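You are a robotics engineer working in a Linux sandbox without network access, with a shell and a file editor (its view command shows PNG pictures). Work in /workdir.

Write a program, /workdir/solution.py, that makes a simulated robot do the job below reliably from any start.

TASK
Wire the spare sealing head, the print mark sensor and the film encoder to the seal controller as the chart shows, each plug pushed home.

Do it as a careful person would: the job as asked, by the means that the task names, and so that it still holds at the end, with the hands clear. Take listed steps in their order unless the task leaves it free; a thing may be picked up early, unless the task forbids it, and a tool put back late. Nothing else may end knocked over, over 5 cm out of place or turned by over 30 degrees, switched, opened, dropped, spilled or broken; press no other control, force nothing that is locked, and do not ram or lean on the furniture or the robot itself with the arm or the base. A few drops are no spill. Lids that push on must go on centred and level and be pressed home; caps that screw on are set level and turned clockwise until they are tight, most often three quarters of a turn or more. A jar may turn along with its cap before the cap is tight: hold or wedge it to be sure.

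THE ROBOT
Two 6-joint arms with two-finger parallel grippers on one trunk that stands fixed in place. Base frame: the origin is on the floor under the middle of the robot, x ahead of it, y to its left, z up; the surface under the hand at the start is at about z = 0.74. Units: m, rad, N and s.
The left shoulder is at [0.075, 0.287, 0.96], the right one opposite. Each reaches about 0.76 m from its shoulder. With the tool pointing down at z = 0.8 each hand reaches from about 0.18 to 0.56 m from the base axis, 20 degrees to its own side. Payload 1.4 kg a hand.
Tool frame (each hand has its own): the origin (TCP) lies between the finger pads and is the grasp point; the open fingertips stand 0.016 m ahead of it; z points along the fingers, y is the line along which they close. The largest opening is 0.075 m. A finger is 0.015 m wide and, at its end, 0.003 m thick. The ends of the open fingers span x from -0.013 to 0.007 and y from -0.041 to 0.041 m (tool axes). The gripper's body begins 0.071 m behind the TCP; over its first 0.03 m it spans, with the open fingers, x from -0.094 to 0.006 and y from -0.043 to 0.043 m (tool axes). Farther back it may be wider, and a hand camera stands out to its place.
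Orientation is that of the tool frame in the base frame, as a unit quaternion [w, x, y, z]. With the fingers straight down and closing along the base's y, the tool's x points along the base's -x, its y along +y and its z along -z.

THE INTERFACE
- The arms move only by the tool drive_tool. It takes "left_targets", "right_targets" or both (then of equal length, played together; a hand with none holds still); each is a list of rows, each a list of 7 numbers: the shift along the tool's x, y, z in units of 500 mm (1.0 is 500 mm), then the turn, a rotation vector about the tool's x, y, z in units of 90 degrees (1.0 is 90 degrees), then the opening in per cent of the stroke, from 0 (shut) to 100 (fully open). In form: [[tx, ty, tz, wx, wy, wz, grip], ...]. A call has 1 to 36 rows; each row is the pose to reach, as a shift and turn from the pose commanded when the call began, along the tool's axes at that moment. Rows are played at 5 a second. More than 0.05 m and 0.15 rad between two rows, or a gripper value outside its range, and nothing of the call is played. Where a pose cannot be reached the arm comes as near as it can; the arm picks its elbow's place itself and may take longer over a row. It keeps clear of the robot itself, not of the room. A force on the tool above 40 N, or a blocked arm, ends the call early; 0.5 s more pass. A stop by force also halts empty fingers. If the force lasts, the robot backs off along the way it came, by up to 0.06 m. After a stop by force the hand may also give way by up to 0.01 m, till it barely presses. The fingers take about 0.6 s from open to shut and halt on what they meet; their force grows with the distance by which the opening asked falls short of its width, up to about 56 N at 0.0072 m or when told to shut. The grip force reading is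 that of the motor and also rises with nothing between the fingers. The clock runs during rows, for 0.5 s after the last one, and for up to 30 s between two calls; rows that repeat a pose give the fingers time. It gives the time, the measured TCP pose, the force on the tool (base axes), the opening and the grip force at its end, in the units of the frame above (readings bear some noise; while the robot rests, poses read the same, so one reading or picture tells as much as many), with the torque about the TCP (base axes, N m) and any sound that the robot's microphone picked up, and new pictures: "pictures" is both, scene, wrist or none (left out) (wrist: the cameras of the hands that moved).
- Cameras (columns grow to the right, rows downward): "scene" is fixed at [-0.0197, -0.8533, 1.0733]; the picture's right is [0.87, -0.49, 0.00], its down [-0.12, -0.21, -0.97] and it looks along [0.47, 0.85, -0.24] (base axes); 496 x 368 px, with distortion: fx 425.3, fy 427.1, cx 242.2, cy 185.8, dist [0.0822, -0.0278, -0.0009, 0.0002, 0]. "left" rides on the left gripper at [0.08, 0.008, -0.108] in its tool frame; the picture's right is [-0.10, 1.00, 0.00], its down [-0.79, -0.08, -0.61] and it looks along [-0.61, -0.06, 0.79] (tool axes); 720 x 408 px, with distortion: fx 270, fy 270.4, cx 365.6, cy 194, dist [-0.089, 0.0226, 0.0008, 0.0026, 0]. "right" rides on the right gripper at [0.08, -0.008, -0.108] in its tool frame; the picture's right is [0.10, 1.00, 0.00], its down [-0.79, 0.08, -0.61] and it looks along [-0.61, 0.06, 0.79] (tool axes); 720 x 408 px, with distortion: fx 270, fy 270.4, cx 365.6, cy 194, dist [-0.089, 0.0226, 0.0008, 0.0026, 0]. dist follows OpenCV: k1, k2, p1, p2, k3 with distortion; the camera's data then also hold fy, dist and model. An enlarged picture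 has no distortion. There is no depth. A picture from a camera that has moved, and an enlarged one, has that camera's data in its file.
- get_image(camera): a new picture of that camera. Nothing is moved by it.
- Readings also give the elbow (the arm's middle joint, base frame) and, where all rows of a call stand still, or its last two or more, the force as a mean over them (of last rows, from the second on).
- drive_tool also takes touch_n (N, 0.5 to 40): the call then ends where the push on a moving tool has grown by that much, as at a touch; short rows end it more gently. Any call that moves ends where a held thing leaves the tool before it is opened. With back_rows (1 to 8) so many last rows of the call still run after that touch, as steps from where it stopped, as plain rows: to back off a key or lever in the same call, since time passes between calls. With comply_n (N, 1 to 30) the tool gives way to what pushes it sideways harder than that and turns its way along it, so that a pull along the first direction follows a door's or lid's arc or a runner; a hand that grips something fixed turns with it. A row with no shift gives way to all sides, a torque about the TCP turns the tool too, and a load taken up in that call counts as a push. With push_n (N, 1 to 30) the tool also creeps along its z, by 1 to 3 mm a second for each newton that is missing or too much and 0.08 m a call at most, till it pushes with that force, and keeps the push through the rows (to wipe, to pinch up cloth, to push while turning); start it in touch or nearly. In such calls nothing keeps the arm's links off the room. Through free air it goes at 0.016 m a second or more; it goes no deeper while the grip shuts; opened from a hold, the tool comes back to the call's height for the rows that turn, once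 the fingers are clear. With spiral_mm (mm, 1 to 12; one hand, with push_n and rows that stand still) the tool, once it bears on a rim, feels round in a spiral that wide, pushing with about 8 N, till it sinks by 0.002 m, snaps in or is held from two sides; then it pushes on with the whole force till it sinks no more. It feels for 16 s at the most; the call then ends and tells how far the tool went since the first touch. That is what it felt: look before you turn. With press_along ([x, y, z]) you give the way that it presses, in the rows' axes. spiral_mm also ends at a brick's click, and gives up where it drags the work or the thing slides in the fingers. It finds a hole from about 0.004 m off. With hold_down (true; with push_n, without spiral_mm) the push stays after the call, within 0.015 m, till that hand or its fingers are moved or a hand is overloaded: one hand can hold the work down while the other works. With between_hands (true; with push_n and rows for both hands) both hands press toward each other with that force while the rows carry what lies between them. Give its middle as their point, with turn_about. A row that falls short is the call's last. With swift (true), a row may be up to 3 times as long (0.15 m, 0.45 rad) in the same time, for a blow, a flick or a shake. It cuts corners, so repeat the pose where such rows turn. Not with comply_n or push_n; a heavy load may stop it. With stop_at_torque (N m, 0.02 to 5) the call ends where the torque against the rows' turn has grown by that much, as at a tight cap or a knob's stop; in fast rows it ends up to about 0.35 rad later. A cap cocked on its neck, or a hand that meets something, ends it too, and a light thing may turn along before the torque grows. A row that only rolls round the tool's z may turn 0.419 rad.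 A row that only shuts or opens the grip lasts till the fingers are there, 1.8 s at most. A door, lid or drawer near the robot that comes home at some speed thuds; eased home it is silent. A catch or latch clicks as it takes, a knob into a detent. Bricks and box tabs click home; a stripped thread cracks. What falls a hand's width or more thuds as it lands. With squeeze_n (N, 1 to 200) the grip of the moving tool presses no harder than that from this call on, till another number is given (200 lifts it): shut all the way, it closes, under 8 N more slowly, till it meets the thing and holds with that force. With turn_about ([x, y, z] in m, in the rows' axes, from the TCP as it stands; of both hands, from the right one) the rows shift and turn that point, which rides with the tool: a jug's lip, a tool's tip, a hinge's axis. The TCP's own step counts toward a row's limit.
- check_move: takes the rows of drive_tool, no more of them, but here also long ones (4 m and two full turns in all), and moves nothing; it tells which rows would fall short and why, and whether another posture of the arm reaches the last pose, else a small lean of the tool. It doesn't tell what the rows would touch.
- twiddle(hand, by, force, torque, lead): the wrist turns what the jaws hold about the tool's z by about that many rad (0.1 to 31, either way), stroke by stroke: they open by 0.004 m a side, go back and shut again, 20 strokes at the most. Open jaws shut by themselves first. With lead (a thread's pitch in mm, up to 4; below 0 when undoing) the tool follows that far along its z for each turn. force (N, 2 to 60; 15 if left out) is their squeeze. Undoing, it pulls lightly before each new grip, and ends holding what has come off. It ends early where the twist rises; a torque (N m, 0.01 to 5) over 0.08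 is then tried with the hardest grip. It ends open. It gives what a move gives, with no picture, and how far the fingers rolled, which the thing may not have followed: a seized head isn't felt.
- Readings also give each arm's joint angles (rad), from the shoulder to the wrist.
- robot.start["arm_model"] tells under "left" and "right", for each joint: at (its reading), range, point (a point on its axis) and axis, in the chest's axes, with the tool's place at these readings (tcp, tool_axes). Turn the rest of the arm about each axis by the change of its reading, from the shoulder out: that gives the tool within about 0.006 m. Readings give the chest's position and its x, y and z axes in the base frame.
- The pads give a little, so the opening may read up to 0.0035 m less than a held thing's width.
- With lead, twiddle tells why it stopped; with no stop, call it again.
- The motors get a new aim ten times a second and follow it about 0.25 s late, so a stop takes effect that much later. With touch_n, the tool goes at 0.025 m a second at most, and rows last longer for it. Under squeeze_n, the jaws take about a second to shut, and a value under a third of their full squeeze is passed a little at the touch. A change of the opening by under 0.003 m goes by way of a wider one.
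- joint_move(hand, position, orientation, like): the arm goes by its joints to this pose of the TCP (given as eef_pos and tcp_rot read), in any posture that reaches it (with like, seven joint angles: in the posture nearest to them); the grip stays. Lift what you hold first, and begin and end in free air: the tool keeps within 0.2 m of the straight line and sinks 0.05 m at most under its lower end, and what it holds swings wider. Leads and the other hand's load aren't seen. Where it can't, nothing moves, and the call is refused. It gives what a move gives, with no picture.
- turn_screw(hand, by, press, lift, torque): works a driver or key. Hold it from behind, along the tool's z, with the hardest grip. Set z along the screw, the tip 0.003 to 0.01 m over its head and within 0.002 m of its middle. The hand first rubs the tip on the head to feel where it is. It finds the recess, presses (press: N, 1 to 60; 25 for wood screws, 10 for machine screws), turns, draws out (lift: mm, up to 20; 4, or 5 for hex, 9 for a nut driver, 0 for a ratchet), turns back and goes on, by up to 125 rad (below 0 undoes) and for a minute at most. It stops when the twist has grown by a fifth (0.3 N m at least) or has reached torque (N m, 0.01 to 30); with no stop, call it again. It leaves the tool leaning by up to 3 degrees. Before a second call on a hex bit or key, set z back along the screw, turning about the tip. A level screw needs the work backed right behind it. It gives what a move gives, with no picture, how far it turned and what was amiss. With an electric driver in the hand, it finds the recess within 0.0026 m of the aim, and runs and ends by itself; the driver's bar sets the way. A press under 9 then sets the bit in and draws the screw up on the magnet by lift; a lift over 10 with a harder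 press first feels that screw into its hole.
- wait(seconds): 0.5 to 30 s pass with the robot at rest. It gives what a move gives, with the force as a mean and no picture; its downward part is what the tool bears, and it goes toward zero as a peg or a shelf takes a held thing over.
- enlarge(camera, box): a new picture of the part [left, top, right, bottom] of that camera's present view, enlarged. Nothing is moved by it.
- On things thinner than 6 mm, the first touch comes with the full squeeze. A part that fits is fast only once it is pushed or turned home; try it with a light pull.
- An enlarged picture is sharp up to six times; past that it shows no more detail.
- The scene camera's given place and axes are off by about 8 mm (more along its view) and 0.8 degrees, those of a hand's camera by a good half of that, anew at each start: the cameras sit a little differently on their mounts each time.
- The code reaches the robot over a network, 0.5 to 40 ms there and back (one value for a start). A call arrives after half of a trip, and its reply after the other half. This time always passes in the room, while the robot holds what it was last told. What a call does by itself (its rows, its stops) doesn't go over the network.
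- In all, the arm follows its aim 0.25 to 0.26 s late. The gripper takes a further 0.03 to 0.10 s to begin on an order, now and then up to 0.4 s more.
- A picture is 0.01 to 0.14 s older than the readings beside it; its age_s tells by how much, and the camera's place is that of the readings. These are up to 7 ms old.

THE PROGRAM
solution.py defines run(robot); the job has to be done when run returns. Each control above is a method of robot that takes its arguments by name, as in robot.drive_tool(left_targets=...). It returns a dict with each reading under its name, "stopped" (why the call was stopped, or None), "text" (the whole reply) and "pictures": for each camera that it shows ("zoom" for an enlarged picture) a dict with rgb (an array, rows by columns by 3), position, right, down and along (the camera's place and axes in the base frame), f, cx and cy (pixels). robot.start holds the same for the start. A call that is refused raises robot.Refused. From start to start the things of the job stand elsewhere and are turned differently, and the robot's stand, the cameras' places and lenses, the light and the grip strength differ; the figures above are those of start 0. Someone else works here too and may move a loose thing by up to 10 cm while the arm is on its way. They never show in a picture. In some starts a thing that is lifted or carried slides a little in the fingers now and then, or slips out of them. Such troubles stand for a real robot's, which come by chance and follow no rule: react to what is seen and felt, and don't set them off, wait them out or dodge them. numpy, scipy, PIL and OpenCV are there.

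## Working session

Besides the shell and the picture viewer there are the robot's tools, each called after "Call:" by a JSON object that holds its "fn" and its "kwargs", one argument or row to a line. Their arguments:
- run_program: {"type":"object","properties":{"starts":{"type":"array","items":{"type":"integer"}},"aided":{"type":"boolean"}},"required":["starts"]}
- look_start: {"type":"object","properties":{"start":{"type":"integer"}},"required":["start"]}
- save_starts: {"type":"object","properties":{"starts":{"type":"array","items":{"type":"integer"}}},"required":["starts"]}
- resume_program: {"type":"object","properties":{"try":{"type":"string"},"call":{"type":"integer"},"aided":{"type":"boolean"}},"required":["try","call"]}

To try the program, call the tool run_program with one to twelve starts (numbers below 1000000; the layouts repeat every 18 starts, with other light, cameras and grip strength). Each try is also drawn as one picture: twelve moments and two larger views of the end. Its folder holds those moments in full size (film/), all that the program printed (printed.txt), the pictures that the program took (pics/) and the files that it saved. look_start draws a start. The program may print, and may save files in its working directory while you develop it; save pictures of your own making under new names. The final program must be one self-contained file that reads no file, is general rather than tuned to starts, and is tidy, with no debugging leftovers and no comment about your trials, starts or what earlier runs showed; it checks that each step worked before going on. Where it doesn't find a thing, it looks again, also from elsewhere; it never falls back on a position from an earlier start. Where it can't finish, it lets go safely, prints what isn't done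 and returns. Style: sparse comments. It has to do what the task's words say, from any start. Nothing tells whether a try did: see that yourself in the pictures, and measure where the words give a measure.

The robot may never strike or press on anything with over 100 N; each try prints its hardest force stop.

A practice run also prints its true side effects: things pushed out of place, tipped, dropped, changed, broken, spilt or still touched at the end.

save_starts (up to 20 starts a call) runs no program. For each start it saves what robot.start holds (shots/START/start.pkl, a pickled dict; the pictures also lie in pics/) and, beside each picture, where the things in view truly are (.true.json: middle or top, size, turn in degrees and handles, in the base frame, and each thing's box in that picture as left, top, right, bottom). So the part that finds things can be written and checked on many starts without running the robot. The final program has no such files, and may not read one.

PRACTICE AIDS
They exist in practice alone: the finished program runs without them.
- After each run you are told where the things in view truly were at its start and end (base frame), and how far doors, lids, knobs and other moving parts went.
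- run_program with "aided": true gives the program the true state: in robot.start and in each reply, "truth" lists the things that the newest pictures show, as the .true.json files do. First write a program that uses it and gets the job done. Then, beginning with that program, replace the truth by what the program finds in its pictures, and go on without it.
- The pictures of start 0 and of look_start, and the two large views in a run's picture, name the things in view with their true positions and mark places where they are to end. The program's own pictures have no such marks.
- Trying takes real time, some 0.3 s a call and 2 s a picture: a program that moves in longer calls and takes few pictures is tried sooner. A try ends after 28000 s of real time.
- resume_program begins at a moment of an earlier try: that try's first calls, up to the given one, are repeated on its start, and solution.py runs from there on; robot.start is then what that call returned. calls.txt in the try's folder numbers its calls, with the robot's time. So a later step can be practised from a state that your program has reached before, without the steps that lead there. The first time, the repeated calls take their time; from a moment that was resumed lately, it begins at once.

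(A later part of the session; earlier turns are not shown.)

```bash
cd /workdir/dev; cat s8_job.py
```

```text
# ---------------------------------------------------------------- the job

SIDES = {"green": 1, "red": 1, "yellow": -1, "blue": -1}
SOCKETS = ([(colour, DEVICES["controller"]["sockets"][colour]) for colour in SIDES] +
           [(colour, DEVICES[name]["sockets"][colour])
            for colour, name in zip(SIDES, ("head", "head", "sensor", "encoder"))])
# Places of a hand in the rig's frame: x, y to its own side, z, and the tilt in degrees.
VIEWS = ((-0.21, 0.23, 0.225, 8), (-0.12, 0.11, 0.15, 3), (-0.21, 0.16, 0.19, -12), (-0.14, 0.4, 0.15, 3))
ASIDE = (-0.19, 0.56, 0.19, 10)
RELEASE = 0.013
# How far a held plug may be from where it is expected, in mm and degrees; the flat pads centre and square it.
JUST_TAKEN, STEADY, SLIPPED = (3, 0.4, 3, 2, 7, 0.7), (1, 0.5, 1, 0.6, 2, 0.6), (5, 1.5, 4, 3, 12, 3)
STIFFNESS = np.array([80, 80, 80, 12, 12, 12])


class Job:
    def __init__(self, robot):
        self.robot, self.estimate = robot, Estimate()
        self.hands = {hand.side: hand for hand in (Hand(robot, name, self.estimate) for name in HANDS)}
        self.seated, self.plugs, self.overviews = self.estimate.seated, [], {}
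        self.tries, self.pinched, self.drawn_out = Counter(), set(), set()
        self.tried_grips = defaultdict(set)

    def in_rig(self, point):
        return apply(inv(self.estimate.rig()), point)

    def outward(self, plug):
        return SIDES[plug.colour] * self.in_rig(middle(plug))[1]

    def back(self, plug):
        return -self.in_rig(middle(plug))[0]

    def lying(self, colour, back, y, yaw):
        """The pose of a plug on the table, by its middle in the rig's frame."""
        length, _, height, _ = PLUGS[colour]
        return self.estimate.rig() @ flat(-back, y, (height / 2 - SOCKET_Z) * MM, yaw) @ pose((length / 2 * MM, 0, 0))

    # ------------------------------------------------------------ finding things

    def prepare(self, hand):
        """Finds the camera's place on the hand, its colour cast, and the rig."""
        wides, zooms, mount = [hand.robot.start["pictures"][hand.name]], [], None
        for x, y, z, tilt in ((0.36, 0.17, 0.98, -8), (0.377, 0.13, 0.937, 35), (0.33, 0.06, 0.93, 30),
                              (0.35, 0.22, 0.95, 40), (0.3, 0.15, 0.92, 20)):
            hand.go(pose((x, y * hand.side, z), leaning(tilt * DEG)))
            wides.append(hand.robot.get_image(camera=hand.name)["pictures"][hand.name])
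            if mount is None:
                zooms.append(hand.robot.enlarge(camera=hand.name, box=[245, 100, 485, 236])["pictures"]["zoom"])
            if len(wides) == 2:
                table = np.median(wides[-1]["rgb"][30:150, 120:600], (0, 1)) + 1
                hand.gains = table.mean() / table
                continue
            if mount is None:
                brightest = [Shot(dict(shots[-1], rgb=np.max([s["rgb"] for s in shots], 0))) for shots in (wides, zooms)]
                mount = find_mount(*brightest, hand.given, hand.width)
            if mount is not None:
                hand.mount = mount
                wide = hand.shot(wides[-1])
                if hand.seek_rig(wide):
                    hand.sight_rig([wide, hand.zoom(wide, apply(hand.rig_seen(), (0, 0.1 * hand.side, 0)), 2)])
                    return True
        return False

    def retire(self, hand, view=VIEWS[0]):
        x, y, z, tilt = view
        target = hand.within_reach(self.estimate.rig() @ pose((x, y * hand.side, z), leaning(tilt * DEG)))
        if np.linalg.norm(target[:3, 3] - hand.tool()[:3, 3]) > 0.03:
            hand.go(target)

    def retire_both(self):
        for hand in sorted(self.hands.values(), key=lambda hand: hand.side * self.in_rig(hand.tool()[:3, 3])[1]):
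            self.retire(hand)

    def survey(self):
        """Finds the loose plugs, from further places while some are missing."""
        wanted = {colour: 2 - sum(c == colour for c, _ in self.seated) for colour in COLOURS}
        sightings, self.plugs = [], []
        self.retire_both()
        for view in VIEWS:
            for hand in self.hands.values():
                self.retire(hand, view)
                shot = hand.look()
                hand.sight_rig([shot])
                if view == VIEWS[0]:
                    self.overviews[hand] = shot
                for colour in (colour for colour in COLOURS if wanted[colour]):
                    for likeness, T in lying_plugs(shot, colour, self.estimate.rig()):
                        distance = np.linalg.norm(T[:3, 3] - shot.camera[:3, 3])
                        sightings.append((likeness - 0.3 * distance, likeness, Plug(colour, T, shot)))
                self.retire(hand)
            self.plugs, doubtful = [], False
            for _, likeness, plug in sorted(sightings, key=lambda sighting: -sighting[0]):
                gaps = [np.linalg.norm(middle(other) - middle(plug)) for other in self.ends(plug.colour)]
                if len(gaps) < wanted[plug.colour] and min(gaps, default=1) > 0.03:
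                    self.plugs.append(plug)
                    doubtful |= likeness < 0.6
            log("survey", " ".join("%s(%d,%d,%d)" % (p.colour[0], *(self.in_rig(middle(p))[:2] * [-1e3, 1e3]), heading(p.pose) / DEG) for p in self.plugs), "doubt" * int(doubtful))
            if len(self.plugs) == sum(wanted.values()) and not doubtful:
                return

    def look_closely(self, hand, plug):
        """The plug as seen from just above it, or None."""
        wide = hand.look()
        hand.sight_rig([wide])
        near = [T for _, T in lying_plugs(wide, plug.colour, self.estimate.rig())
                if np.linalg.norm(T[:3, 3] - plug.pose[:3, 3]) < 0.12]
        guesses = [inv(wide.camera) @ T for T in near + [plug.pose]]
        guesses += [pose(share * guesses[0][:3, 3]) @ guesses[0] for share in (-0.15, 0.15)]
        for guess in guesses:
            seen, agreed = fit_plug(wide, plug.colour, guess, (5, 5, 3, 4, 4, 6))
            if agreed > 0.3:
                close = hand.zoom(wide, apply(seen, (-0.016, 0, 0)), 4)
                seen, agreed = fit_plug(close, plug.colour, seen, (5, 5, 5, 4, 4, 6))
                log("  close %.2f" % agreed, len(near), fmt(inv(plug.pose) @ wide.camera @ seen))
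                if agreed > 0.38:
                    T, half = wide.camera @ seen, PLUGS[plug.colour][0] / 2 * MM
                    return Plug(plug.colour, flat(*apply(T, (-half, 0, 0)), heading(T)) @ pose((half, 0, 0)), wide)
        return None

    def sight_held(self, hand, spread=STEADY):
        """Measures the held plug and the faces in the same pictures; tells whether the faces were seen."""
        wide = hand.look()
        close = hand.zoom(wide, apply(hand.held, (-0.005, 0, 0.003)), 3)
        seen, agreed = fit_plug(close, hand.colour, hand.held, spread)
        slipped = fit_plug(close, hand.colour, seen, SLIPPED)
        if slipped[1] > 1.15 * agreed:
            seen, agreed = slipped
        if agreed < 0.25:
            raise Setback("the plug is not seen in the fingers")
        log("    held %.2f" % agreed, fmt(inv(hand.held) @ seen), end="")
        hand.held = seen
        return hand.sight_rig([wide, close])

    # ------------------------------------------------------------ taking and laying down

    def plan(self, plug, goals, upright, hand):
        def allowed(grip):
            return ((grip.upright or not upright) and (grip.high or plug.colour not in self.pinched) and
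                    (hand, grip.angles) not in self.tried_grips[plug.colour])
        return best_grip(hand, plug, self.plugs, fixed_boxes(self.seated), goals, allowed)

    def choose_hand(self, plug, goals, upright, hand=None):
        """The cost, grip and hand for a plug: the given hand, or that of the lead's side, unless the other does better."""
        margin, hand = (1.5, hand) if hand else (0.5, self.hands[SIDES[plug.colour]])
        other = self.hands[-hand.side]
        cost, grip = self.plan(plug, goals, upright, hand)
        if cost > margin and other.held is None:
            other_cost, other_grip = self.plan(plug, goals, upright, other)
            if other_cost + margin < cost:
                return other_cost, other_grip, other
        return cost, grip, hand

    def hover(self, plug, goals, upright):
        """Brings a hand over a plug and settles the grip from there; gives the hand, the grip and the plug as seen."""
        cost, grip, hand = self.choose_hand(plug, goals, upright)
        found, limit = plug, min(5.5 + 3 * self.tries["loosen", plug.colour], NO_GRIP)
        for look in range(4):
            if cost >= limit:
                raise Stuck("there is no room to take the plug", found)
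            if hand.side != SIDES[plug.colour] or self.outward(plug) < 0:
                self.retire(self.hands[-hand.side], ASIDE)
            hand.opening, aimed, looking = grip.opening, plug.pose @ grip.tool, hand
            self.tried_grips[plug.colour].add((hand, grip.angles))
            hand.go(raised(aimed, 0.09), raised(aimed, 0.03))
            self.tried_grips[plug.colour].remove((hand, grip.angles))
            before, plug = plug, self.look_closely(hand, plug)
            if plug is None:
                raise Stuck("the plug does not lie where it was seen", found)
            if look == 0 or np.linalg.norm(middle(plug) - middle(before)) > 0.012:
                cost, grip, hand = self.choose_hand(plug, goals, upright, hand)
                log("  grip %.1f" % cost, hand.name, desc(grip))
            if cost < limit and hand is looking:
                shift, turn = np.split(untwist(inv(aimed) @ plug.pose @ grip.tool), 2)
                if np.linalg.norm(shift) < 0.02 and np.linalg.norm(turn) < 20 * DEG:
                    return hand, grip, plug
            looking.go(raised(aimed, 0.09))
            if hand is not looking:
                self.retire(looking)
        raise Setback("the plug does not lie still")

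    def grasp(self, plug, goals, upright):
        hand, grip, plug = self.hover(plug, goals, upright)
        tool, hand.opening = plug.pose @ grip.tool, grip.opening
        self.tried_grips[plug.colour].add((hand, grip.angles))
        hand.go(raised(tool, 0.025), tool, step=0.012)
        miss = tool[:3, 3] - hand.tool()[:3, 3]
        log("  down miss", (miss * 1e3).round(1))
        if np.linalg.norm(miss) > 0.0025:
            with suppress(Setback):
                hand.correct(tool)
        hand.set_fingers(0)
        spare = hand.width - PLUGS[plug.colour][1] * MM
        log("  width %.1f" % (spare * 1e3))
        self.pinched.discard(plug.colour)
        if spare > 0.0012:
            self.pinched.add(plug.colour)
        if not -0.0045 < spare <= 0.0012:
            hand.set_fingers(grip.opening)
            raise Setback("the fingers did not close on the plug alone")
        hand.colour, hand.held = plug.colour, inv(grip.square @ hand.camera_on_tool())
        return hand

    def pick(self, plug, goals, upright):
        hand = self.grasp(plug, goals, upright)
        self.withdraw(hand)
        lifted = raised(hand.tool(), 0.045)
        hand.go(lifted, self.backed_off(lifted))
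        self.tried_grips[plug.colour].clear()
        return hand

    def backed_off(self, tool):
        """The pose moved far enough from the faces for turning."""
        return pose(self.estimate.rig()[:3, 0] * min(0, -0.085 - self.in_rig(tool[:3, 3])[0])) @ tool

    def let_go(self, hand):
        hand.set_fingers(hand.width + RELEASE)
        hand.held = None
        hand.go(raised(hand.tool(), 0.09))

    def laying(self, hand, goals):
        """The tool's pose for laying the held plug down at the best of the goals."""
        if not goals:
            raise Setback("there is no place to lay the plug")
        tool = best_goal(hand, hand.hold(), goals)[1] @ hand.hold()
        lowest = apply(tool, gripper_points(round(hand.width + RELEASE, 3)))[:, 2].min()
        return raised(tool, max(0.001, TABLE + 0.002 - lowest))

    def lay(self, hand, goals):
        tool = self.laying(hand, goals)
        hand.go(raised(tool, 0.04), raised(tool, 0.01), tool, step=0.03)
        self.let_go(hand)

    def free_places(self, colour, T):
        """Uncluttered places near a plug where it is easy to take, as (cost, pose)."""
        shot = self.overviews[self.hands[SIDES[colour]]]
        mask, (x, y, _) = leads_in(shot), self.in_rig(T[:3, 3])
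        patch = np.array(list(product(np.linspace(-0.04, 0.012, 9), np.linspace(-0.03, 0.03, 13), [0])))
        places = []
        for back, step, turn in product((0.08, 0.11, 0.14, 0.17), (-0.08, -0.04, 0, 0.04, 0.08), range(-90, 91, 30)):
            yaw = wrap(heading(T) + turn * DEG)
            place = self.lying(colour, back, np.clip(y + step, -0.52, 0.52), yaw)
            if clearance(self.in_rig(apply(place, patch)), fixed_boxes(self.seated)) > 0.012:
                places.append((10 * np.hypot(x + back, step) + abs(turn) / 120 + shortfall(-abs(yaw), -60 * DEG, 40 * DEG) +
                               10 * crowding(shot, mask, apply(place, patch)), place))
        return places

    def shift(self, plug, goals):
        self.lay(self.pick(plug, goals, upright=False), goals)

    def loosen(self, stuck):
        """Pulls at a plug that is still where it could not be taken: by the lead's outer end, or else by its cable."""
        self.survey()
        ends = self.ends(stuck.colour)
        plug = next((end for end in ends if np.linalg.norm(middle(end) - middle(stuck)) < 0.03), None)
        if plug is not None:
            self.tries["loosen", plug.colour] += 1
            log("LOOSEN", plug.colour, [round(self.outward(end), 3) for end in ends])
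            if self.outward(plug) + 0.15 < self.outward(ends[-1]) < 0.49:
                self.draw_out(ends[-1])
            else:
                self.tug(plug)

    def tug(self, plug):
        """Pulls a plug toward the open table by its cable, which is taken farther back each time."""
        farther = self.tries["tug", plug.colour] % 3
        self.tries["tug", plug.colour] += 1
        hand, options = self.hands[SIDES[plug.colour] if self.outward(plug) > -0.1 else -SIDES[plug.colour]], []
        away = self.estimate.rig()[:3, 0] * np.clip(self.back(plug) - 0.11, -0.07, 0.07)
        for rank, piece in enumerate(cable_pieces(plug)):
            goal = self.backed_off(pose(away - 0.03 * (1 + farther) * piece.pose[:3, 0]) @ piece.pose)
            cost, grip = best_grip(hand, piece, self.plugs, fixed_boxes(self.seated), [(0, goal)],
                                   lambda grip: not grip.high)
            if grip is not None:
                options.append((cost + abs(rank - 6 * farther) / 2, piece, grip, goal))
                log("  tug", rank, "%.1f" % cost, desc(grip), (self.in_rig(piece.pose[:3, 3]) * 1e3).round())
        if not options:
            raise Setback("there is no room to take the cable")
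        _, piece, grip, goal = min(options, key=lambda option: option[0])
        self.retire(self.hands[-hand.side], ASIDE)
        hand.opening = grip.opening
        hand.go(*(raised(piece.pose @ grip.tool, height) for height in (0.09, 0.04)))
        shot = hand.look()
        hand.sight_rig([shot])
        tool = on_cable(shot, plug.colour, piece.pose) @ grip.tool
        log("  recentred", fmt(inv(piece.pose @ grip.tool) @ tool), (self.in_rig(tool[:3, 3]) * 1e3).round())
        hand.go(raised(tool, 0.03), tool, step=0.012)
        for depth in (0.001, 0.004, 0.007):
            hand.correct(raised(tool, -depth))
            hand.set_fingers(0)
            log("  cable width %.1f" % (hand.width * 1e3), ((tool[:3, 3] - hand.tool()[:3, 3]) * 1e3).round(1))
            if hand.width > 0.0003:
                with suppress(Setback):
                    hand.go(raised(tool, 0.015), raised(goal @ grip.tool, 0.015), step=0.015)
                break
            hand.set_fingers(grip.opening)
        self.let_go(hand)

    def roll_over(self, hand):
        """Lets go of the held plug so steeply that it comes to lie on its next side, by turns to the left and right."""
        self.tries["roll"] += 1
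        roll = pose(turn=rot(((-1) ** self.tries["roll"] * 62 * DEG, 0, 0)))
        points = apply(roll @ hand.hold(), gripper_points(round(hand.width + RELEASE, 3)))
        places = [(cost, place @ roll) for cost, place in self.free_places(hand.colour, hand.camera() @ hand.held)
                  if clearance(self.in_rig(apply(place, points)), fixed_boxes(self.seated)) > 0.02]
        self.lay(hand, places)

    def places_aside(self, plug):
        """Places far out on its own side for an outer plug, beside the other lead of that side."""
        side = SIDES[plug.colour]
        beside = [p for p in self.plugs if SIDES[p.colour] == side and p.colour != plug.colour]
        other = max(beside, key=self.outward, default=plug)
        lane = 0.085 if self.back(plug) < self.back(other) else 0.16
        if self.outward(other) > 0.45:
            lane = 0.085 if self.back(other) > 0.12 else 0.16
        return [(abs(yaw - 70) / 40, self.lying(plug.colour, lane, side * 0.535, side * yaw * DEG))
                for yaw in (70, 90, 110, 130)]

    def draw_out(self, *plugs):
        """Pulls leads out to their own sides by their outer plugs, one to a hand, so that they cannot interlock."""
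        goals = [self.places_aside(plug) for plug in plugs]
        hands = [self.pick(plug, places, upright=False) for plug, places in zip(plugs, goals)]
        for hand, places in zip(hands, goals):
            hand.go(raised(self.laying(hand, places), 0.04), step=0.025)
        for hand, places in zip(hands, goals):
            self.lay(hand, places)
            self.drawn_out.add(hand.colour)

    # ------------------------------------------------------------ plugging in

    def tool_for(self, hand, y, depth):
        """The tool's pose with the held plug's pins that deep in the socket."""
        return self.estimate.socket(y) @ pose((depth - PLUGS[hand.colour][3] * MM, 0, 0)) @ hand.hold()

    def tip(self, hand, y=0):
        """Where the pins' tip is in a socket's frame: its depth, and how far it is off sideways and upward."""
        return apply(inv(self.estimate.socket(y)) @ hand.camera() @ hand.held, (PLUGS[hand.colour][3] * MM, 0, 0))

    def sight_tip(self, hand, y):
        if not self.sight_held(hand):
            raise Setback("the socket is not seen")
        log(" rig", "tip", (self.tip(hand, y) * 1e3).round(1), (rotvec((inv(self.estimate.socket(y)) @ hand.camera() @ hand.held)[:3, :3]) / DEG).round(1))
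        return self.tip(hand, y)

    def check_hold(self, hand, y):
        """The fingers must let the plug go home, and the camera must stay off the table."""
        tool = self.tool_for(hand, y, PLUGS[hand.colour][3] * MM)
        points = apply(tool, gripper_points(round(hand.width, 3)))
        room = clearance(self.in_rig(points), fixed_boxes(self.seated))
        log("  hold", fmt(hand.hold() @ pose(turn=leaning(30 * DEG).T)), "room %.1f" % (room * 1e3))
        if room < 0.001 or hand.hold()[2, 3] > 0.0225 or hand.reading_for(tool)[2] < 3 * DEG:
            raise Setback("the plug sits badly in the fingers")

    def line_up(self, hand, y, aside):
        """Brings the pins before their holes; the joints stick and slip, so each aim takes a few nudges."""
        def there(tip, within):
            return -0.007 < tip[0] and np.linalg.norm((tip - aside)[1:]) < within

        for _ in range(5):
            for gap in (0.006, 0.004, 0.004, 0.0035, 0.0035):
                hand.correct(pose(self.estimate.rig()[:3, :3] @ aside) @ self.tool_for(hand, y, -gap))
                if there(self.tip(hand, y), 0.0007):
                    break
            if there(self.sight_tip(hand, y), 0.001):
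                return
        if np.linalg.norm(self.tip(hand, y)) > 0.02:
            raise Setback("the plug cannot be brought before its socket")

    def press(self, hand, line, forces, ahead=0.001):
        """Pushes along the sockets' axis through the reading `line`.

        The joints are soft, so each is commanded ahead by what its share of the force bends it.
        """
        way = self.estimate.rig()[:3, 0]
        q = hand.chain.solve(pose(way * ((hand.read[:3, 3] - line[:3, 3]) @ way + ahead)) @ line, hand.q)[0]
        T, points, axes = hand.chain.forward(q)
        bend = np.cross(axes, (T @ inv(hand.hold()))[:3, 3] - points) @ way / STIFFNESS
        hand.follow([hand.chain.forward(q + force * bend)[0] for force in forces], turn=0.06, rest=0)
        log("    press", forces, "tip %.1f" % (self.tip(hand)[0] * 1e3), "snap" * hand.snapped)
        if not hand.holds():
            raise Setback("the plug left the fingers")

    def enter(self, hand, line):
        """Feels gently whether the pins find their holes."""
        hand.follow([pose(self.estimate.rig()[:3, 0] * (0.003 - self.tip(hand)[0])) @ hand.command], rest=0)
        for force in (3.5, 6, 9):
            self.press(hand, line, [force])
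        return self.tip(hand)[0] > 0.004

    def push_home(self, hand, y, line):
        """Presses harder and harder, and lets go once the plug is seen to be home; tells whether it did."""
        pins = PLUGS[hand.colour][3] * MM
        for force in (20, 24, 28):
            self.press(hand, line, [12, force, force, force, 0], ahead=max(pins - self.tip(hand)[0], 0.001))
            short = pins - self.sight_tip(hand, y)[0]
            if short < 0.0035 and hand.snapped or short < 0.002 and force > 20:
                self.seated.append((hand.colour, y))
                self.let_go(hand)
                return True
            if short > 0.008:
                break
            self.check_hold(hand, y)
        return False

    def line_into(self, hand, y):
        return hand.reading_for(self.tool_for(hand, y, 0))[0]

    def withdraw(self, hand):
        """Draws the held plug straight back until its pins are clear of the faces."""
        line = hand.read
        for force in (0, 5, 10, 15):
            if self.tip(hand)[0] > -0.003:
                self.press(hand, line, [-force], ahead=-0.012)

    def plug_in(self, hand, y):
        self.sight_held(hand, JUST_TAKEN)
        self.check_hold(hand, y)
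        before = self.tool_for(hand, y, -0.015)
        hand.go(self.backed_off(raised(before, 0.03)), raised(before, 0.005), before)
        for aside in np.array([(0, 0, 0), (0, 0.4, 0.6), (0, -0.5, -0.5)]) * MM:
            self.sight_tip(hand, y)
            self.check_hold(hand, y)
            self.line_up(hand, y, aside)
            line, hand.snapped = self.line_into(hand, y), False
            if self.enter(hand, line) and self.push_home(hand, y, line):
                return
            hand.follow([hand.read], rest=0)
            self.withdraw(hand)
            hand.go(self.tool_for(hand, y, -0.015))
        raise Setback("the plug does not go in")

    def press_on(self, plug, y):
        """Takes hold of a plug that stands a little out of its socket and presses it home."""
        hand = self.grasp(plug, [(0, self.estimate.socket(y))], upright=True)
        hand.snapped = False
        self.sight_held(hand, JUST_TAKEN)
        self.check_hold(hand, y)
        self.tried_grips[plug.colour].clear()
        if not self.push_home(hand, y, self.line_into(hand, y)):
            raise Setback("the plug does not go home")

    def connect(self, plug, y):
        goals = [(0, self.estimate.socket(y))]
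        if self.choose_hand(plug, goals, upright=True)[0] > 5:
            return self.shift(plug, self.free_places(plug.colour, plug.pose))
        hand = self.pick(plug, goals, upright=True)
        # Only the blue plug has a flat connector, and on its side it is a millimetre narrower.
        if plug.colour == "blue" and hand.width < 0.01445:
            return self.roll_over(hand)
        self.plug_in(hand, y)

    def recover(self, hand):
        """Lays down what the hand holds, and lifts it clear."""
        if hand.holds():
            with suppress(Setback):
                self.withdraw(hand)
                hand.go(self.backed_off(hand.tool()))
                self.lay(hand, self.free_places(hand.colour, hand.camera() @ hand.held))
        if hand.holds():
            lowest = apply(hand.tool(), gripper_points(round(hand.width, 3)))[:, 2].min()
            hand.follow([raised(hand.read, min(0, TABLE + 0.006 - lowest))], touch_n=15)
        if hand.held is not None:
            hand.set_fingers(hand.width + RELEASE)
            hand.held = None
        if hand.tool()[2, 3] < TABLE + 0.1:
            with suppress(Setback):
                hand.go(raised(hand.tool(), TABLE + 0.11 - hand.tool()[2, 3]))

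    # ------------------------------------------------------------ the order of work

    def attempt(self, method, *arguments):
        try:
            return method(*arguments)
        except (Setback, self.robot.Refused, np.linalg.LinAlgError) as setback:
            print(f"Setback: {setback}.")
            for hand in self.hands.values():
                self.recover(hand)
            if isinstance(setback, Stuck):
                self.attempt(self.loosen, setback.plug)

    def ends(self, colour):
        """A lead's loose plugs, the inner one first."""
        return sorted((plug for plug in self.plugs if plug.colour == colour), key=self.outward)

    def parting_steps(self):
        """The left leads are wired first, so a right one that lies over them would be caught in their loops."""
        whole = [colour for colour in SIDES if len(self.ends(colour)) == 2 and self.outward(self.ends(colour)[1]) > 0.1]
        if not whole:
            return
        shades = plan_view(self.overviews.values(), self.estimate.rig())
        for left, right in product(whole, whole):
            if SIDES[left] > SIDES[right] and lies_over(shades, self.estimate.rig(), self.ends(right), self.ends(left)):
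                yield (left, right), self.draw_out, self.ends(right)[1], self.ends(left)[1]

    def wiring_steps(self, side):
        """What is left to do for a side's two leads: drawing out, the controller's ends, the devices' ends."""
        steps = []
        for colour in (colour for colour in SIDES if SIDES[colour] == side and self.ends(colour)):
            inner, outer = self.ends(colour)[0], self.ends(colour)[-1]
            near, far = (y for c, y in SOCKETS if c == colour)
            loose = colour not in dict(self.seated) and -0.1 < self.outward(outer) < 0.49
            hemmed_in = any(SIDES[c] != side for c, _ in self.seated) or self.back(outer) < 0.07
            caught = inner is outer or hemmed_in and colour not in self.drawn_out
            stages = ((loose and caught, -self.outward(outer), (colour, self.draw_out, outer)),
                      ((colour, near) not in self.seated, self.back(inner), (near, self.connect, inner, near)),
                      ((colour, far) not in self.seated, abs(far), (far, self.connect, outer, far)))
            covered = False
            for stage, (needed, rank, step) in enumerate(stages):
                if needed:
                    covered |= is_covered(step[2])
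                    steps.append(((covered, stage, rank), step))
        return [step for _, step in sorted(steps, key=lambda entry: entry[0])]

    def next_step(self):
        """The first step that has not been tried too often, as a method and its arguments."""
        steps = [step for step in self.parting_steps() if self.tries[step[0]] < 2]
        steps += [*self.wiring_steps(1), *self.wiring_steps(-1)]
        for limit, (name, *step) in product((3, 6, 9), steps):
            if self.tries[name] < limit:
                self.tries[name] += 1
                log("STEP", step[0].__name__, name, "t=%d" % self.robot.t)
                return step

    def inspect(self):
        """Looks at every socket anew; gives the plugs that sit in theirs but are not home."""
        unfinished = []
        self.retire_both()
        for side, places in ((1, (295, 225)), (1, (105, 35)), (-1, (-35, -105)), (-1, (-212, -314.7))):
            hand = self.hands[side]
            self.retire(self.hands[-side])
            hand.go(self.estimate.socket(np.mean(places)) @ pose((-0.03, 0, 0.1), leaning(25 * DEG)))
            wide = hand.look()
            for colour, y in (socket for socket in SOCKETS if socket[1] in places):
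                close = hand.zoom(wide, apply(hand.rig_seen(), (-0.01, y * MM, 0.005)), 3)
                hand.sight_rig([wide, close])
                home = inv(hand.camera()) @ self.estimate.socket(y)
                seen, agreed = fit_plug(close, colour, home, (5, 0.7, 0.7, 2, 2, 2))
                short = -(inv(home) @ seen)[0, 3]
                log("inspect", colour, y, "%.2f" % agreed, fmt(inv(home) @ seen))
                if (colour, y) in self.seated:
                    self.seated.remove((colour, y))
                if agreed > 0.3 and short < 0.001:
                    self.seated.append((colour, y))
                elif agreed > 0.3:
                    unfinished.append((Plug(colour, hand.camera() @ seen, wide), y))
        return unfinished

    def work(self):
        for hand in self.hands.values():
            if not any(self.attempt(self.prepare, hand) for _ in range(2)):
                return print("The devices were not found.")
        for _ in range(3):
            while len(self.seated) < len(SOCKETS):
                self.attempt(self.survey)
                step = self.next_step()
                if step is None:
                    break
                self.attempt(*step)
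            unfinished = self.attempt(self.inspect)
            if unfinished == [] and len(self.seated) == len(SOCKETS):
                break
            for plug, y in unfinished or []:
                self.attempt(self.press_on, plug, y)
        self.attempt(self.retire_both)
```

```bash
cd /workdir/dev; cat s6_hand.py; cat s7_grip.py
```

```text
# ---------------------------------------------------------------- a hand and what is known of its errors

# A hand's errors: joint offsets, give under the arm's weight, the camera's turn, and slack that changes with motion.
SLACK = 0.22 * DEG
ERROR_SPREAD = np.r_[np.array([1.5, 1.5, 1.5, 3.5, 3.5, 3.5, 0.15, 0.15, 0.5, 0.4, 0.4, 0.4]) * DEG, [SLACK] * 6]
LOOSE = np.diag([0.02 ** 2] * 3 + [0.1 ** 2] * 3)
STROKE = 0.075


class Setback(Exception):
    """A step did not work out."""


class Stuck(Setback):
    """A plug cannot be taken where it lies."""

    def __init__(self, reason, plug):
        super().__init__(reason)
        self.plug = plug


class Estimate:
    """A Kalman filter of the rig's place (x, y, yaw) and both hands' errors."""

    def __init__(self):
        self.x = np.r_[0.5, 0, 0, np.zeros(36)]
        self.P = np.diag(np.r_[0.1, 0.15, 0.3, ERROR_SPREAD, ERROR_SPREAD] ** 2)
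        self.seated = []

    def rig(self, x=None):
        x = self.x if x is None else x
        return flat(x[0], x[1], TABLE + SOCKET_Z * MM, x[2])

    def socket(self, y):
        return self.rig() @ pose((0, y * MM, 0))

    def forget_slack(self, part, kept):
        keep = np.ones(len(self.x))
        keep[part.stop - 6:part.stop] = kept
        self.x, self.P = self.x * keep, self.P * np.outer(keep, keep) + np.diag((1 - keep ** 2) * SLACK ** 2)

    def update(self, predict, information, evidence):
        """Takes in a measurement of predict(x) in information form."""
        x, before = self.x.copy(), np.linalg.inv(self.P)
        for _ in range(3):
            y, J = jacobian(predict, x)
            H = before + J.T @ information @ J
            x = x + np.linalg.solve(H, J.T @ (evidence - information @ y) - before @ (x - self.x))
        self.x, self.P = x, np.linalg.inv(H)


class Hand:
    def __init__(self, robot, name, estimate):
        self.robot, self.name, self.estimate = robot, name, estimate
        self.side = 1 if name == "left" else -1
        self.part = slice(3, 21) if name == "left" else slice(21, 39)
        start = robot.start
        self.chain = Chain(start["arm_model"][name], pose(start["chest position"]))
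        self.q = self.chain.at
        self.note(start)
        self.given = self.mount = inv(self.read) @ Shot(start["pictures"][name]).read
        self.command, self.opening, self.gains = self.read, STROKE, 1.0
        self.colour, self.held, self.snapped, self.adrift = None, None, False, False

    def note(self, reply):
        w, x, y, z = reply[self.name + "_tcp_rot"]
        self.read = pose(reply[self.name + "_eef_pos"], Rotation.from_quat([x, y, z, w]).as_matrix())
        self.angles = [float(angle) for angle in reply[self.name + "_joint angles"]]
        q = np.array(self.angles)[JOINTS]
        self.estimate.forget_slack(self.part, np.exp(-np.abs(q - self.q) / 0.15))
        self.q, self.width = q, reply[self.name + "_width"]

    def bend(self, q, x=None, slack=1.0):
        """What turns a pose as read at these joint angles into the true one."""
        e = (self.estimate.x if x is None else x)[self.part]
        extra = e[:6] + slack * e[12:]
        extra[1:4] += e[6:9] * self.chain.loads(q)[1:4]
        return self.chain.forward(q + extra)[0] @ inv(self.chain.forward(q)[0])

    def tool(self, x=None):
        return self.bend(self.q, x) @ self.read

    def camera_on_tool(self, x=None):
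        return pose(turn=rot((self.estimate.x if x is None else x)[self.part][9:12])) @ self.mount

    def camera(self, x=None):
        return self.tool(x) @ self.camera_on_tool(x)

    def holds(self):
        return self.held is not None and self.width > PLUGS[self.colour][1] * MM - 0.005

    def hold(self):
        """The tool's pose in the frame of the plug that it holds."""
        return inv(self.camera_on_tool() @ self.held)

    def reading_for(self, target):
        """The reading at which the tool is truly at the target, the joint angles there and their room."""
        q, wanted = self.q, target
        for _ in range(2):
            q, room = self.chain.solve(wanted, q)
            if room < -0.9:
                break
            wanted = inv(self.bend(q, slack=np.exp(-np.abs(q - self.q) / 0.15))) @ target
        return wanted, q, room

    def within_reach(self, target):
        """The target, or a pose a little lower or nearer to the shoulder if the arm cannot take it."""
        ways = [unit(self.chain.points[1] - target[:3, 3])] + [np.array([0, 0, -1])] * int(target[2, 3] > TABLE + 0.16)
        nearby = (pose(size * way) @ target for size in np.arange(0, 0.07, 0.012) for way in ways)
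        return next((T for T in nearby if self.reading_for(T)[2] > 2 * DEG), target)

    # ------------------------------------------------------------ moving

    def drive(self, rows, **options):
        reply = self.robot.drive_tool(**{self.name + "_targets": [[float(v) for v in row] for row in rows]}, **options)
        self.note(reply)
        self.snapped |= "snap" in str(reply.get("heard"))
        return reply

    def row(self, target):
        shift, turn = np.split(untwist(inv(self.command) @ target), 2)
        return [*(shift / 0.5), *(turn / (np.pi / 2)), 100 * min(self.opening / STROKE, 1)]

    def follow(self, poses, step=0.04, turn=0.12, rest=1, **options):
        """Commands the tool along straight lines through poses given as readings; tells what stopped it."""
        path, last = [], self.command
        for target in poses:
            change = untwist(inv(last) @ target)
            count = int(max(np.linalg.norm(change[:3]) / step, np.linalg.norm(change[3:]) / turn)) + 1
            path += [last @ twist(change * k / count) for k in range(1, count + 1)]
            last = target
        path += [last] * rest
        for first in range(0, len(path), 24):
            piece = path[first:first + 24]
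            reply = self.drive([self.row(T) for T in piece], **options)
            shift, turn = np.split(untwist(inv(self.read) @ piece[-1]), 2)
            short = "out of reach" in reply["text"] and (np.linalg.norm(shift) > 0.006 or np.linalg.norm(turn) > 0.03)
            trouble = reply["stopped"] or ("the place is out of reach" if short else None)
            self.command = piece[-1]
            if trouble:
                self.command, self.adrift = self.read, True
                log("   trouble", [l for l in reply["text"].split("\n") if "reach" in l or "stopped" in l])
                break
        return trouble

    def go(self, *targets, **options):
        """Goes through true poses, turning the way that the joints allow."""
        path, q, place = [], self.q, self.command[:3, 3]
        for target in targets:
            wanted, goal, room = self.reading_for(self.within_reach(target))
            shares = np.linspace(0, 1, int(np.abs(goal - q).max() / 0.5) + 2)[1:-1] if room > -0.9 else []
            path += [pose(place + s * (wanted[:3, 3] - place), self.chain.forward(q + s * (goal - q))[0][:3, :3])
                     for s in shares] + [wanted]
            q, place = goal, wanted[:3, 3]
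        trouble = self.follow(path, **options)
        if trouble:
            raise Setback(trouble)
        if self.adrift:
            self.command_anew()

    def command_anew(self):
        """Rows are relative, and a stop leaves the commanded pose uncertain; a move by the joints pins it down."""
        x, y, z, w = Rotation.from_matrix(self.command[:3, :3]).as_quat().tolist()
        with suppress(self.robot.Refused):
            reply = self.robot.joint_move(hand=self.name, position=self.command[:3, 3].tolist(),
                                          orientation=[w, x, y, z], like=self.angles)
            self.note(reply)
            log("   anew", reply["stopped"], fmt(inv(self.command) @ self.read))
            self.adrift = bool(reply["stopped"])
            if self.adrift:
                self.command = self.read

    def correct(self, target):
        """Moves the command by what is missing to a true pose nearby."""
        trouble = self.follow([self.command @ inv(self.read) @ self.reading_for(target)[0]], rest=0)
        if trouble:
            raise Setback(trouble)

    def set_fingers(self, opening):
        self.opening = opening
        self.follow([self.command], rest=3)

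    # ------------------------------------------------------------ looking

    def shot(self, picture):
        shot = Shot(picture, self.gains)
        shot.camera = self.camera()
        parts = [apply(inv(self.mount), part) for part in gripper_parts(self.width)]
        plugs = [(colour, inv(shot.camera) @ self.estimate.socket(y)) for colour, y in self.estimate.seated]
        plugs += [(self.colour, self.held)] * (self.held is not None)
        shot.hidden = cover(shot, parts + [apply(T, box_corners(*plug_box(colour))) for colour, T in plugs], 4)
        return shot

    def look(self):
        picture = self.robot.get_image(camera=self.name)["pictures"][self.name]
        self.read = Shot(picture).read @ inv(self.given)
        return self.shot(picture)

    def zoom(self, wide, point, times):
        """An enlarged picture round a point given in the camera's axes."""
        size = wide.size / times
        corner = np.clip(wide.pixels(np.asarray(point)) - size / 2, 0, wide.size - size)
        box = [int(round(v)) for v in (*corner, *(corner + size))]
        return self.shot(self.robot.enlarge(camera=self.name, box=box)["pictures"]["zoom"])

    def rig_seen(self, x=None):
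        return inv(self.camera(x)) @ self.estimate.rig(x)

    def fit_rig(self, shots, guess, prior, reaches, used=True):
        def measure(x, reach):
            T = guess @ twist(x)
            found = [shot.find_edges(apply(T, FACE_POINTS), FACE_WAYS @ T[:3, :3].T, FACE_STEPS, reach, FACE_LEAST)
                     for shot in shots]

            def residuals(x):
                points = apply(guess @ twist(x), FACE_POINTS)
                return np.hstack([np.sum((s.pixels(points) - f[0]) * f[1], 1) for s, f in zip(shots, found)])
            return residuals, np.hstack([np.minimum(f[2] / 0.2, 1) * used for f in found])

        x, covariance, misses = fit_edges(measure, prior, reaches)
        return x, covariance, np.sum(np.abs(misses) < 0.6), np.sum(np.isfinite(misses))

    def sight_rig(self, shots, guess=None):
        """Corrects the estimate by the socket faces in the pictures; tells how many edge points agreed."""
        self.estimate.forget_slack(self.part, 0.9)
        if guess is None:
            guess = self.rig_seen()
            J = jacobian(lambda x: untwist(inv(guess) @ self.rig_seen(x)), self.estimate.x)[1]
            prior = J @ self.estimate.P @ J.T + np.diag([3e-4 ** 2] * 3 + [1e-3 ** 2] * 3)
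        else:
            prior = LOOSE
        best = None
        for reaches in ((3, 2, 2), (7, 5, 3, 2, 2), (12, 9, 6, 4, 3, 2, 2)):
            fit = self.fit_rig(shots, guess, prior, reaches)
            best = fit if best is None or fit[2] > best[2] else best
            if best[2] > 0.85 * best[3]:
                break
        x, covariance, agreed, found = best
        if agreed < max(40, 0.62 * found):
            return 0
        H = np.linalg.inv(covariance)
        self.estimate.update(lambda x: untwist(inv(guess) @ self.rig_seen(x)), H - np.linalg.inv(prior), H @ x)
        for shot in shots:
            shot.camera = self.camera()
        return agreed

    def seek_rig(self, wide):
        """Finds the rig without a close guess."""
        seen = inv(self.camera())
        matches = [match_face(wide, "controller", seen @ flat(x, 0, TABLE + SOCKET_Z * MM, yaw), 90, 35)
                   for x in 0.25 + 0.19 * 1.05 ** np.arange(14) for yaw in np.arange(-18, 19, 3) * DEG]
        fits = []
        for _, guess in sorted(matches, key=lambda m: -m[0])[:5]:
            for half in (0.15, 0.25, 0.4):
                x, _, agreed, _ = self.fit_rig([wide], guess, LOOSE, (4, 3, 2), np.abs(FACE_POINTS[:, 1]) < half)
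                guess = guess @ twist(x)
            fits.append((agreed, guess))
        agreed, guess = max(fits, key=lambda fit: fit[0])
        return agreed > 250 and self.sight_rig([wide], guess) > 0


# ---------------------------------------------------------------- choosing a grip

Plug = namedtuple("Plug", "colour pose shot")
# tool: the tool's pose in the frame of the lying plug; square: the same once the fingers have squared the plug.
Grip = namedtuple("Grip", "cost angles tool square opening high upright")
NO_GRIP = 12.0


def middle(plug):
    return apply(plug.pose, (-PLUGS[plug.colour][0] / 2 * MM, 0, 0))


@lru_cache
def grips(colour):
    """The ways to take a lying plug, the plainest first; upright ones are fit for plugging in."""
    _, width, height, _ = np.array(PLUGS[colour]) * MM
    tips = np.vstack([on_finger([(x, t, 0) for x in (-6, 6) for t in (0, 3.1)], side, width) for side in (-1, 1)])

    def placed(R, gap):
        corners = tips @ R.T
        return pose((-0.02 - corners[:, 0].mean(), -corners[:, 1].mean(), gap - height / 2 - corners[:, 2].min()), R)

    found = []
    for flip, tilt, lean, yaw, high, spare in product((0, 180), (30, 10), (0, -9, 9, -18, 18, -27, 27),
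                                                      (0, -12, 12, -24, 24), (False, True), (16, 10)):
        step = abs(width * np.sin(lean * DEG))
        if step + 0.005 * high > 0.0085:
            continue
        gap = 0.0016 + 0.005 * high
        tool = placed(rot((0, 0, (flip + yaw) * DEG)) @ rot((lean * DEG, 0, 0)) @ leaning(tilt * DEG), gap)
        square = placed(rot((0, 0, flip * DEG)) @ leaning(tilt * DEG), gap + step / 2)
        opening = width / np.cos(yaw * DEG) + 0.013 * abs(np.tan(yaw * DEG)) + spare * MM
        cost = ((step / 0.0045) ** 2 + (step / 0.006) ** 6 + (yaw / 20) ** 2 + 0.9 * high +
                (16 - spare + 30 - tilt) / 30 + flip / 300)
        found.append(Grip(cost, (flip + yaw, lean, tilt), tool, square, opening, high, flip == 0 and tilt == 30))
    return sorted(found, key=lambda grip: grip.cost)


@lru_cache
def gripper_points(opening):
    """Points all over the gripper and its camera, in the tool's frame."""
    parts = gripper_parts(opening) + [box_corners((0.05, -0.032, -0.135), (0.105, 0.032, -0.088))]
    points = [(s * part[:, None] + (1 - s) * part[None]).reshape(-1, 3) for part in parts for s in (0.17, 0.33, 0.5)]
    return np.unique(np.vstack(points).round(4), axis=0)


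def clearance(points, boxes):
    """The least distance of points from boxes, negative inside."""
    beyond = np.maximum(boxes[:, :1] - points, points - boxes[:, 1:])
    return (np.linalg.norm(np.maximum(beyond, 0), axis=2) + np.minimum(beyond.max(2), 0)).min()


def shortfall(value, enough, unit_step):
    return max(0.0, (enough - value) / unit_step) ** 2


def crowding(shot, mask, points):
    """The share of places on the table at which the mask shows a lead."""
    points = np.c_[points[:, :2], np.full(len(points), points[:, 2].min())]
    at = shot.pixels(apply(inv(shot.camera), points))
    return np.mean(shot.sample(at, mask) * shot.inside(at))


def is_covered(plug):
    """Whether another lead lies across the plug or its sleeve."""
    low, high = plug_box(plug.colour)
    top = list(product(np.linspace(low[0] - 0.008, -0.002, 14), np.linspace(low[1], high[1], 7)[1:-1], [high[2]]))
    return crowding(plug.shot, leads_in(plug.shot, set(COLOURS) - {plug.colour}), apply(plug.pose, top)) > 0.08


def cable_pieces(plug):
    """Stretches of the cable behind a lying plug, the nearest first, each to be taken like a plug."""
    shot, points = plug.shot, []
    shade, bearings = tint(shot.image, plug.colour), heading(plug.pose) + np.arange(100, 260, 0.5) * DEG
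    for distance in np.arange(0.045, 0.22, 0.012):
        ring = np.r_[middle(plug)[:2], TABLE + 0.003] + distance * np.c_[np.cos(bearings), np.sin(bearings), 0 * bearings]
        at = shot.pixels(apply(inv(shot.camera), ring))
        found = np.convolve(shot.sample(at, shade) * shot.open_at(at), np.ones(5) / 5, "same")
        if found.max() > 0.2:
            points.append(ring[found.argmax()])
    return [Plug("cable", flat(*b, np.arctan2(a[1] - c[1], a[0] - c[0])) @ pose((0.02, 0, 0)), shot)
            for a, b, c in zip(points, points[1:], points[2:]) if np.linalg.norm(a - c) < 0.04]


def on_cable(shot, colour, piece):
    """The pose of a stretch of cable, moved sideways to where the picture shows it."""
    offsets = np.arange(-25, 26) * MM
    across = apply(inv(shot.camera) @ piece, [(-0.02, y, 0) for y in offsets])
    found = shot.sample(shot.pixels(across), tint(shot.image, colour)) > 0.2
    if not found.any():
        raise Setback("the cable is not where it was seen")
    return piece @ pose((0, np.median(offsets[found]), 0))


def reach_cost(hand, tool):
    return shortfall(hand.reading_for(tool)[2], 12 * DEG, 4 * DEG)


def best_goal(hand, tool_on_plug, goals, bound=np.inf):
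    """The cheapest of (cost, pose of the plug) when the arm's reach is counted."""
    best = bound, None
    for cost, goal in sorted(goals, key=lambda goal: goal[0]):
        if cost >= best[0]:
            break
        best = min(best, (cost + reach_cost(hand, goal @ tool_on_plug), goal), key=lambda goal: goal[0])
    return best


def best_grip(hand, plug, others, boxes, goals, allowed):
    """The cheapest allowed grip that is clear of things, within reach, and can bring the plug to a goal."""
    to_rig, shot = inv(hand.estimate.rig()), plug.shot
    low, high = plug_box(plug.colour)
    own = cover(shot, [apply(inv(shot.camera) @ plug.pose, box_corners(low - 1.5 * MM, high + 1.5 * MM))], 1)
    mask = np.maximum(leads_in(shot) * (1 - own), leads_in(shot, set(COLOURS) - {plug.colour}) * (plug.colour in COLOURS))
    near = [other for other in others if 0.01 < np.linalg.norm(middle(other) - middle(plug)) < 0.09]
    best, onward = (NO_GRIP, None), {}
    for grip in filter(allowed, grips(plug.colour)):
        if grip.cost >= best[0]:
            break
        tool = plug.pose @ grip.tool
        points = apply(tool, gripper_points(round(grip.opening, 3)))
        cost = grip.cost + shortfall(clearance(apply(to_rig, points), boxes), 0.008, 0.003)
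        for other in near:
            cost += shortfall(clearance(apply(inv(other.pose), points), np.array([plug_box(other.colour)])), 0.003, 0.003)
        for side in (-1, 1):
            swept = [(x, side * y, 0.016) for y in np.linspace(high[1] + 0.002, grip.opening / 2 + 0.004, 6)
                     for x in np.linspace(-0.008, 0.009, 6)]
            if apply(grip.tool, swept[:6])[:, 2].min() < low[2] + 0.0045:
                cost += min(15 * crowding(shot, mask, apply(tool, swept)), 4)
        if cost < best[0]:
            key = grip.square[:3, :3].round(2).tobytes()
            if key not in onward:
                onward[key] = best_goal(hand, grip.square, goals, best[0])[0]
            cost += onward[key]
        if cost < best[0]:
            best = min(best, (cost + reach_cost(hand, tool), grip), key=lambda choice: choice[0])
    return best


# ---------------------------------------------------------------- which lead lies on which

def plan_view(shots, rig):
    """Each colour's tint on the table, by mm from the faces and from y = -650 mm, out of the nearest picture."""
    back, y = np.meshgrid(np.arange(260), np.arange(-650, 651), indexing="ij")
    floor = apply(rig, np.stack([-back, y, 0 * y + 4 - SOCKET_Z], -1) * MM)
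    views, details = [], []
    for shot in shots:
        seen = apply(inv(shot.camera), floor)
        at = shot.pixels(seen)
        views.append(shot.sample(at, shot.rgb))
        details.append(shot.open_at(at) * shot.f[0] / np.linalg.norm(seen, axis=2))
    image = np.choose(np.argmax(details, 0)[..., None], views)
    return {colour: np.clip(tint(image, colour) / 0.4, 0, 1) for colour in COLOURS}


def course(shade, ends):
    """For each column of a plan view the row of a cable that runs between two ends in the rig's frame, or -1."""
    (first, row), (last, last_row) = sorted((int(np.clip(y / MM + 650, 0, 1300)), -x / MM) for x, y, _ in ends)
    cost, steps, rows = 0.5 * np.abs(np.arange(len(shade)) - row), {}, np.full(shade.shape[1], -1)
    for column in range(first, last):
        options = [np.roll(cost, step) + 0.06 * step ** 2 for step in range(-2, 3)]
        steps[column] = np.argmin(options, 0) - 2
        cost = np.min(options, 0) - shade[:, column]
    row = np.argmin(cost + 0.5 * np.abs(np.arange(len(shade)) - last_row))
    for column in reversed(steps):
        rows[column], row = row, (row - steps[column][row]) % len(shade)
    return rows


def lies_over(shades, rig, upper, lower):
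    """Whether one lead hides a part of another's cable; each is given by its two plugs."""
    top, bottom = (course(shades[ends[0].colour], [apply(inv(rig) @ plug.pose, (-back, 0, 0)) for plug in ends])
                   for ends, back in ((upper, 0), (lower, 0.046)))
    shared = np.flatnonzero((top >= 0) & (bottom >= 0) & (np.abs(top - bottom) < 15))
    return np.any((shades[upper[0].colour] - shades[lower[0].colour])[bottom[shared], shared] > 0.45)
```

```bash
cd /workdir/dev; cat build.sh final.sh d_res.py d_log.py s9_run.py; cat t41.py; ls /workdir/runs | tail -40
```

```text
#!/bin/bash
cd /workdir/dev; cat s[0-9]_*.py "$@" > ../solution.py; python -m py_compile ../solution.py && wc -l ../solution.py
#!/bin/bash
cd /workdir/dev; cat s[0-9]_*.py | grep -v -E '^\s*log\(' > ../solution.py; python -m py_compile ../solution.py && wc -l ../solution.py
python - <<'P'
import ast,builtins,collections
src=open('/workdir/solution.py').read(); T=ast.parse(src)
loads=collections.Counter(n.id for n in ast.walk(T) if isinstance(n,ast.Name) and isinstance(n.ctx,ast.Load))
attrs=collections.Counter(n.attr for n in ast.walk(T) if isinstance(n,ast.Attribute) and isinstance(n.ctx,ast.Load))
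defined=set(dir(builtins))
for n in ast.walk(T):
    if isinstance(n,(ast.FunctionDef,ast.ClassDef)):
        defined.add(n.name)
        if not loads[n.name] and not attrs[n.name] and n.name not in('run','__init__'): print('unused def',n.name)
    if isinstance(n,ast.alias):
        defined.add(n.asname or n.name)
        if not loads[n.asname or n.name]: print('unused import',n.name)
    if isinstance(n,ast.arg): defined.add(n.arg)
    if isinstance(n,ast.ExceptHandler) and n.name: defined.add(n.name)
    if isinstance(n,ast.Name) and isinstance(n.ctx,ast.Store):
        defined.add(n.id)
        if not loads[n.id] and n.id!='_': print('unused name',n.id,n.lineno)
    if isinstance(n,ast.Attribute) and isinstance(n.ctx,ast.Store) and not attrs[n.attr]: print('unused attr',n.attr)
    if isinstance(n,ast.FunctionDef):
        L={m.id for m in ast.walk(n) if isinstance(m,ast.Name) and isinstance(m.ctx,ast.Load)}
        S={m.id for m in ast.walk(n) if isinstance(m,ast.Name) and isinstance(m.ctx,ast.Store)}|{a.arg for a in n.args.args}
        if S-L-{'_','self'}: print('unused in',n.name,S-L-{'_','self'})
print('undefined',[k for k in loads if k not in defined])
print('long lines',[(i+1,len(l)) for i,l in enumerate(src.split('\n')) if len(l)>125])
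P


_work = Job.work
def run(robot):
    robot.drive_tool(left_targets=[[0, 0, 0, 0, 0, 0, 100]] * 4, right_targets=[[0, 0, 0, 0, 0, 0, 100]] * 4)
    model = robot.start["arm_model"]
    pics = {h: robot.get_image(camera=h)["pictures"][h] for h in HANDS}
    spy = Spy(robot); spy.start = dict(robot.start, pictures=pics); LOG[0] = ("start", {}, spy.start)
    job = Job(spy); t = time.time()
    _prep = job.prepare
    def prepare(hand):
        ok = _prep(hand)
        if hand.name == "right":
            job.inspect(); job.drawn_out |= {"green"}
        return ok
    job.prepare = prepare
    try:
        job.work()
    except Enough: pass
    finally:
        _print("seated", len(job.seated), "steps", sum(job.tries.values()), "t %d real %d" % (spy.t, time.time() - t))
        open("trace.txt", "w").write(OUT.getvalue()); dump()


# ---- dev only
import pickle, time
np.set_printoptions(precision=4, suppress=True, linewidth=170)
LOG = []
class Spy:
    def __init__(s, robot):
        s.r = robot; s.start = robot.start; s.Refused = robot.Refused; LOG.append(("start", {}, robot.start)); s.t = 0
    def __getattr__(s, name):
        f = getattr(s.r, name)
        def call(**k):
            o = f(**k); LOG.append((name, k, dict(o, pictures={c: {a: b for a, b in p.items() if a != "rgb"} for c, p in o.get("pictures", {}).items()}))); s.t = o.get("time", s.t)
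            return o
        return call
def keep(tag, *things): LOG.append(("keep:" + tag, {}, things))
def dump(): pickle.dump(LOG, open("log.pkl", "wb"))
def fmt(T): 
    x = untwist(T); return "%s mm %s deg" % (np.round(x[:3] * 1e3, 1), np.round(x[3:] / DEG, 1))
import io
OUT = io.StringIO()
def log(*a, **k): print("#%d" % (len(LOG) - 1), *a, **k, file=OUT)
def desc(g):
    if g is None: return None
    R=g.tool[:3,:3]@np.diag([-1.,1,-1]); y,l,t=Rotation.from_matrix(R).as_euler('ZXY',degrees=True); return 'y%d l%d t%d %s%2d'%(round(y),round(l),round(-t),'H' if g.high else ' ',g.opening*1e3)
_print = print
def print(*a, **k):
    _print(*a, **k)
    if "file" not in k:
        _print("!!", *a, **k, file=OUT)
        if OUT.getvalue().count("!!") == CAP: raise Enough()
CAP = 8
class Enough(Exception): pass
def run(robot):
    robot = Spy(robot); job = Job(robot); t = time.time()
    try:
        job.work()
    except Enough: pass
    finally:
        _print("seated", len(job.seated), "steps", sum(job.tries.values()), "t %d real %d" % (robot.t, time.time() - t))
        open("trace.txt", "w").write(OUT.getvalue()); dump()


def run(robot):
    job = Job(robot)
    try:
        job.work()
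    except Exception as error:
        print(f"Stopped: {error!r}")
        for hand in job.hands.values():
            with suppress(robot.Refused):
                job.recover(hand)
    for name, device in DEVICES.items():
        for colour, y in device["sockets"].items():
            if (colour, y) not in job.seated:
                print(f"Not done: the {colour} plug is not home in the {name}.")
import glob,re,pickle,numpy as np
for f in sorted(glob.glob('../runs/0[12][0-9]_start*/trace.txt')):
    if f[8:11]<'017': continue
    L=None; g=None
    T=open(f).read().split('\n')
    for k,l in enumerate(T):
        if '  grip ' in l: g=l.split('grip')[1].strip()
        m=re.match(r'#(\d+)   down miss \[(.*)\]',l)
        if m and g and ('H' in g or ' l0 ' not in g):
            L=L or pickle.load(open(f.replace('trace.txt','log.pkl'),'rb'))
            i=int(m.group(1)); h=g.split()[1]
            P=np.array([L[j][2][h+'_eef_pos'] for j in (i,i+1,i+2)])*1e3
            held=next((re.search(r'held \S+ \[(.*?)\] mm',t).group(1) for t in T[k:k+3] if 'held' in t),'')
            print(f[8:20],g,'| miss',m.group(2),'| dz',np.diff(P[:,2]).round(1),'| held',held, '| F',L[i][2][h+'_force'][2],L[i+1][2][h+'_force'][2],L[i+2][2][h+'_force'][2])
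027_start270012
027_start5232
027_start5251
027_start5270
027_start5289
027_start5308
027_start5327
027_start540007
027_start720002
027_start810013
027_start900008
027_start90015
028_start5232
029_start5232
030_start5232
031_start60024
031_start60045
031_start60056
031_start60073
031_start60086
031_start60106
031_start60129
031_start60151
031_start60170
031_start60190
031_start60209
031_start60215
032_start60209
033_start70002
033_start70021
033_start70041
033_start70062
033_start70084
033_start70103
033_start70122
033_start70143
033_start70163
033_start70171
033_start70184
033_start70209
```

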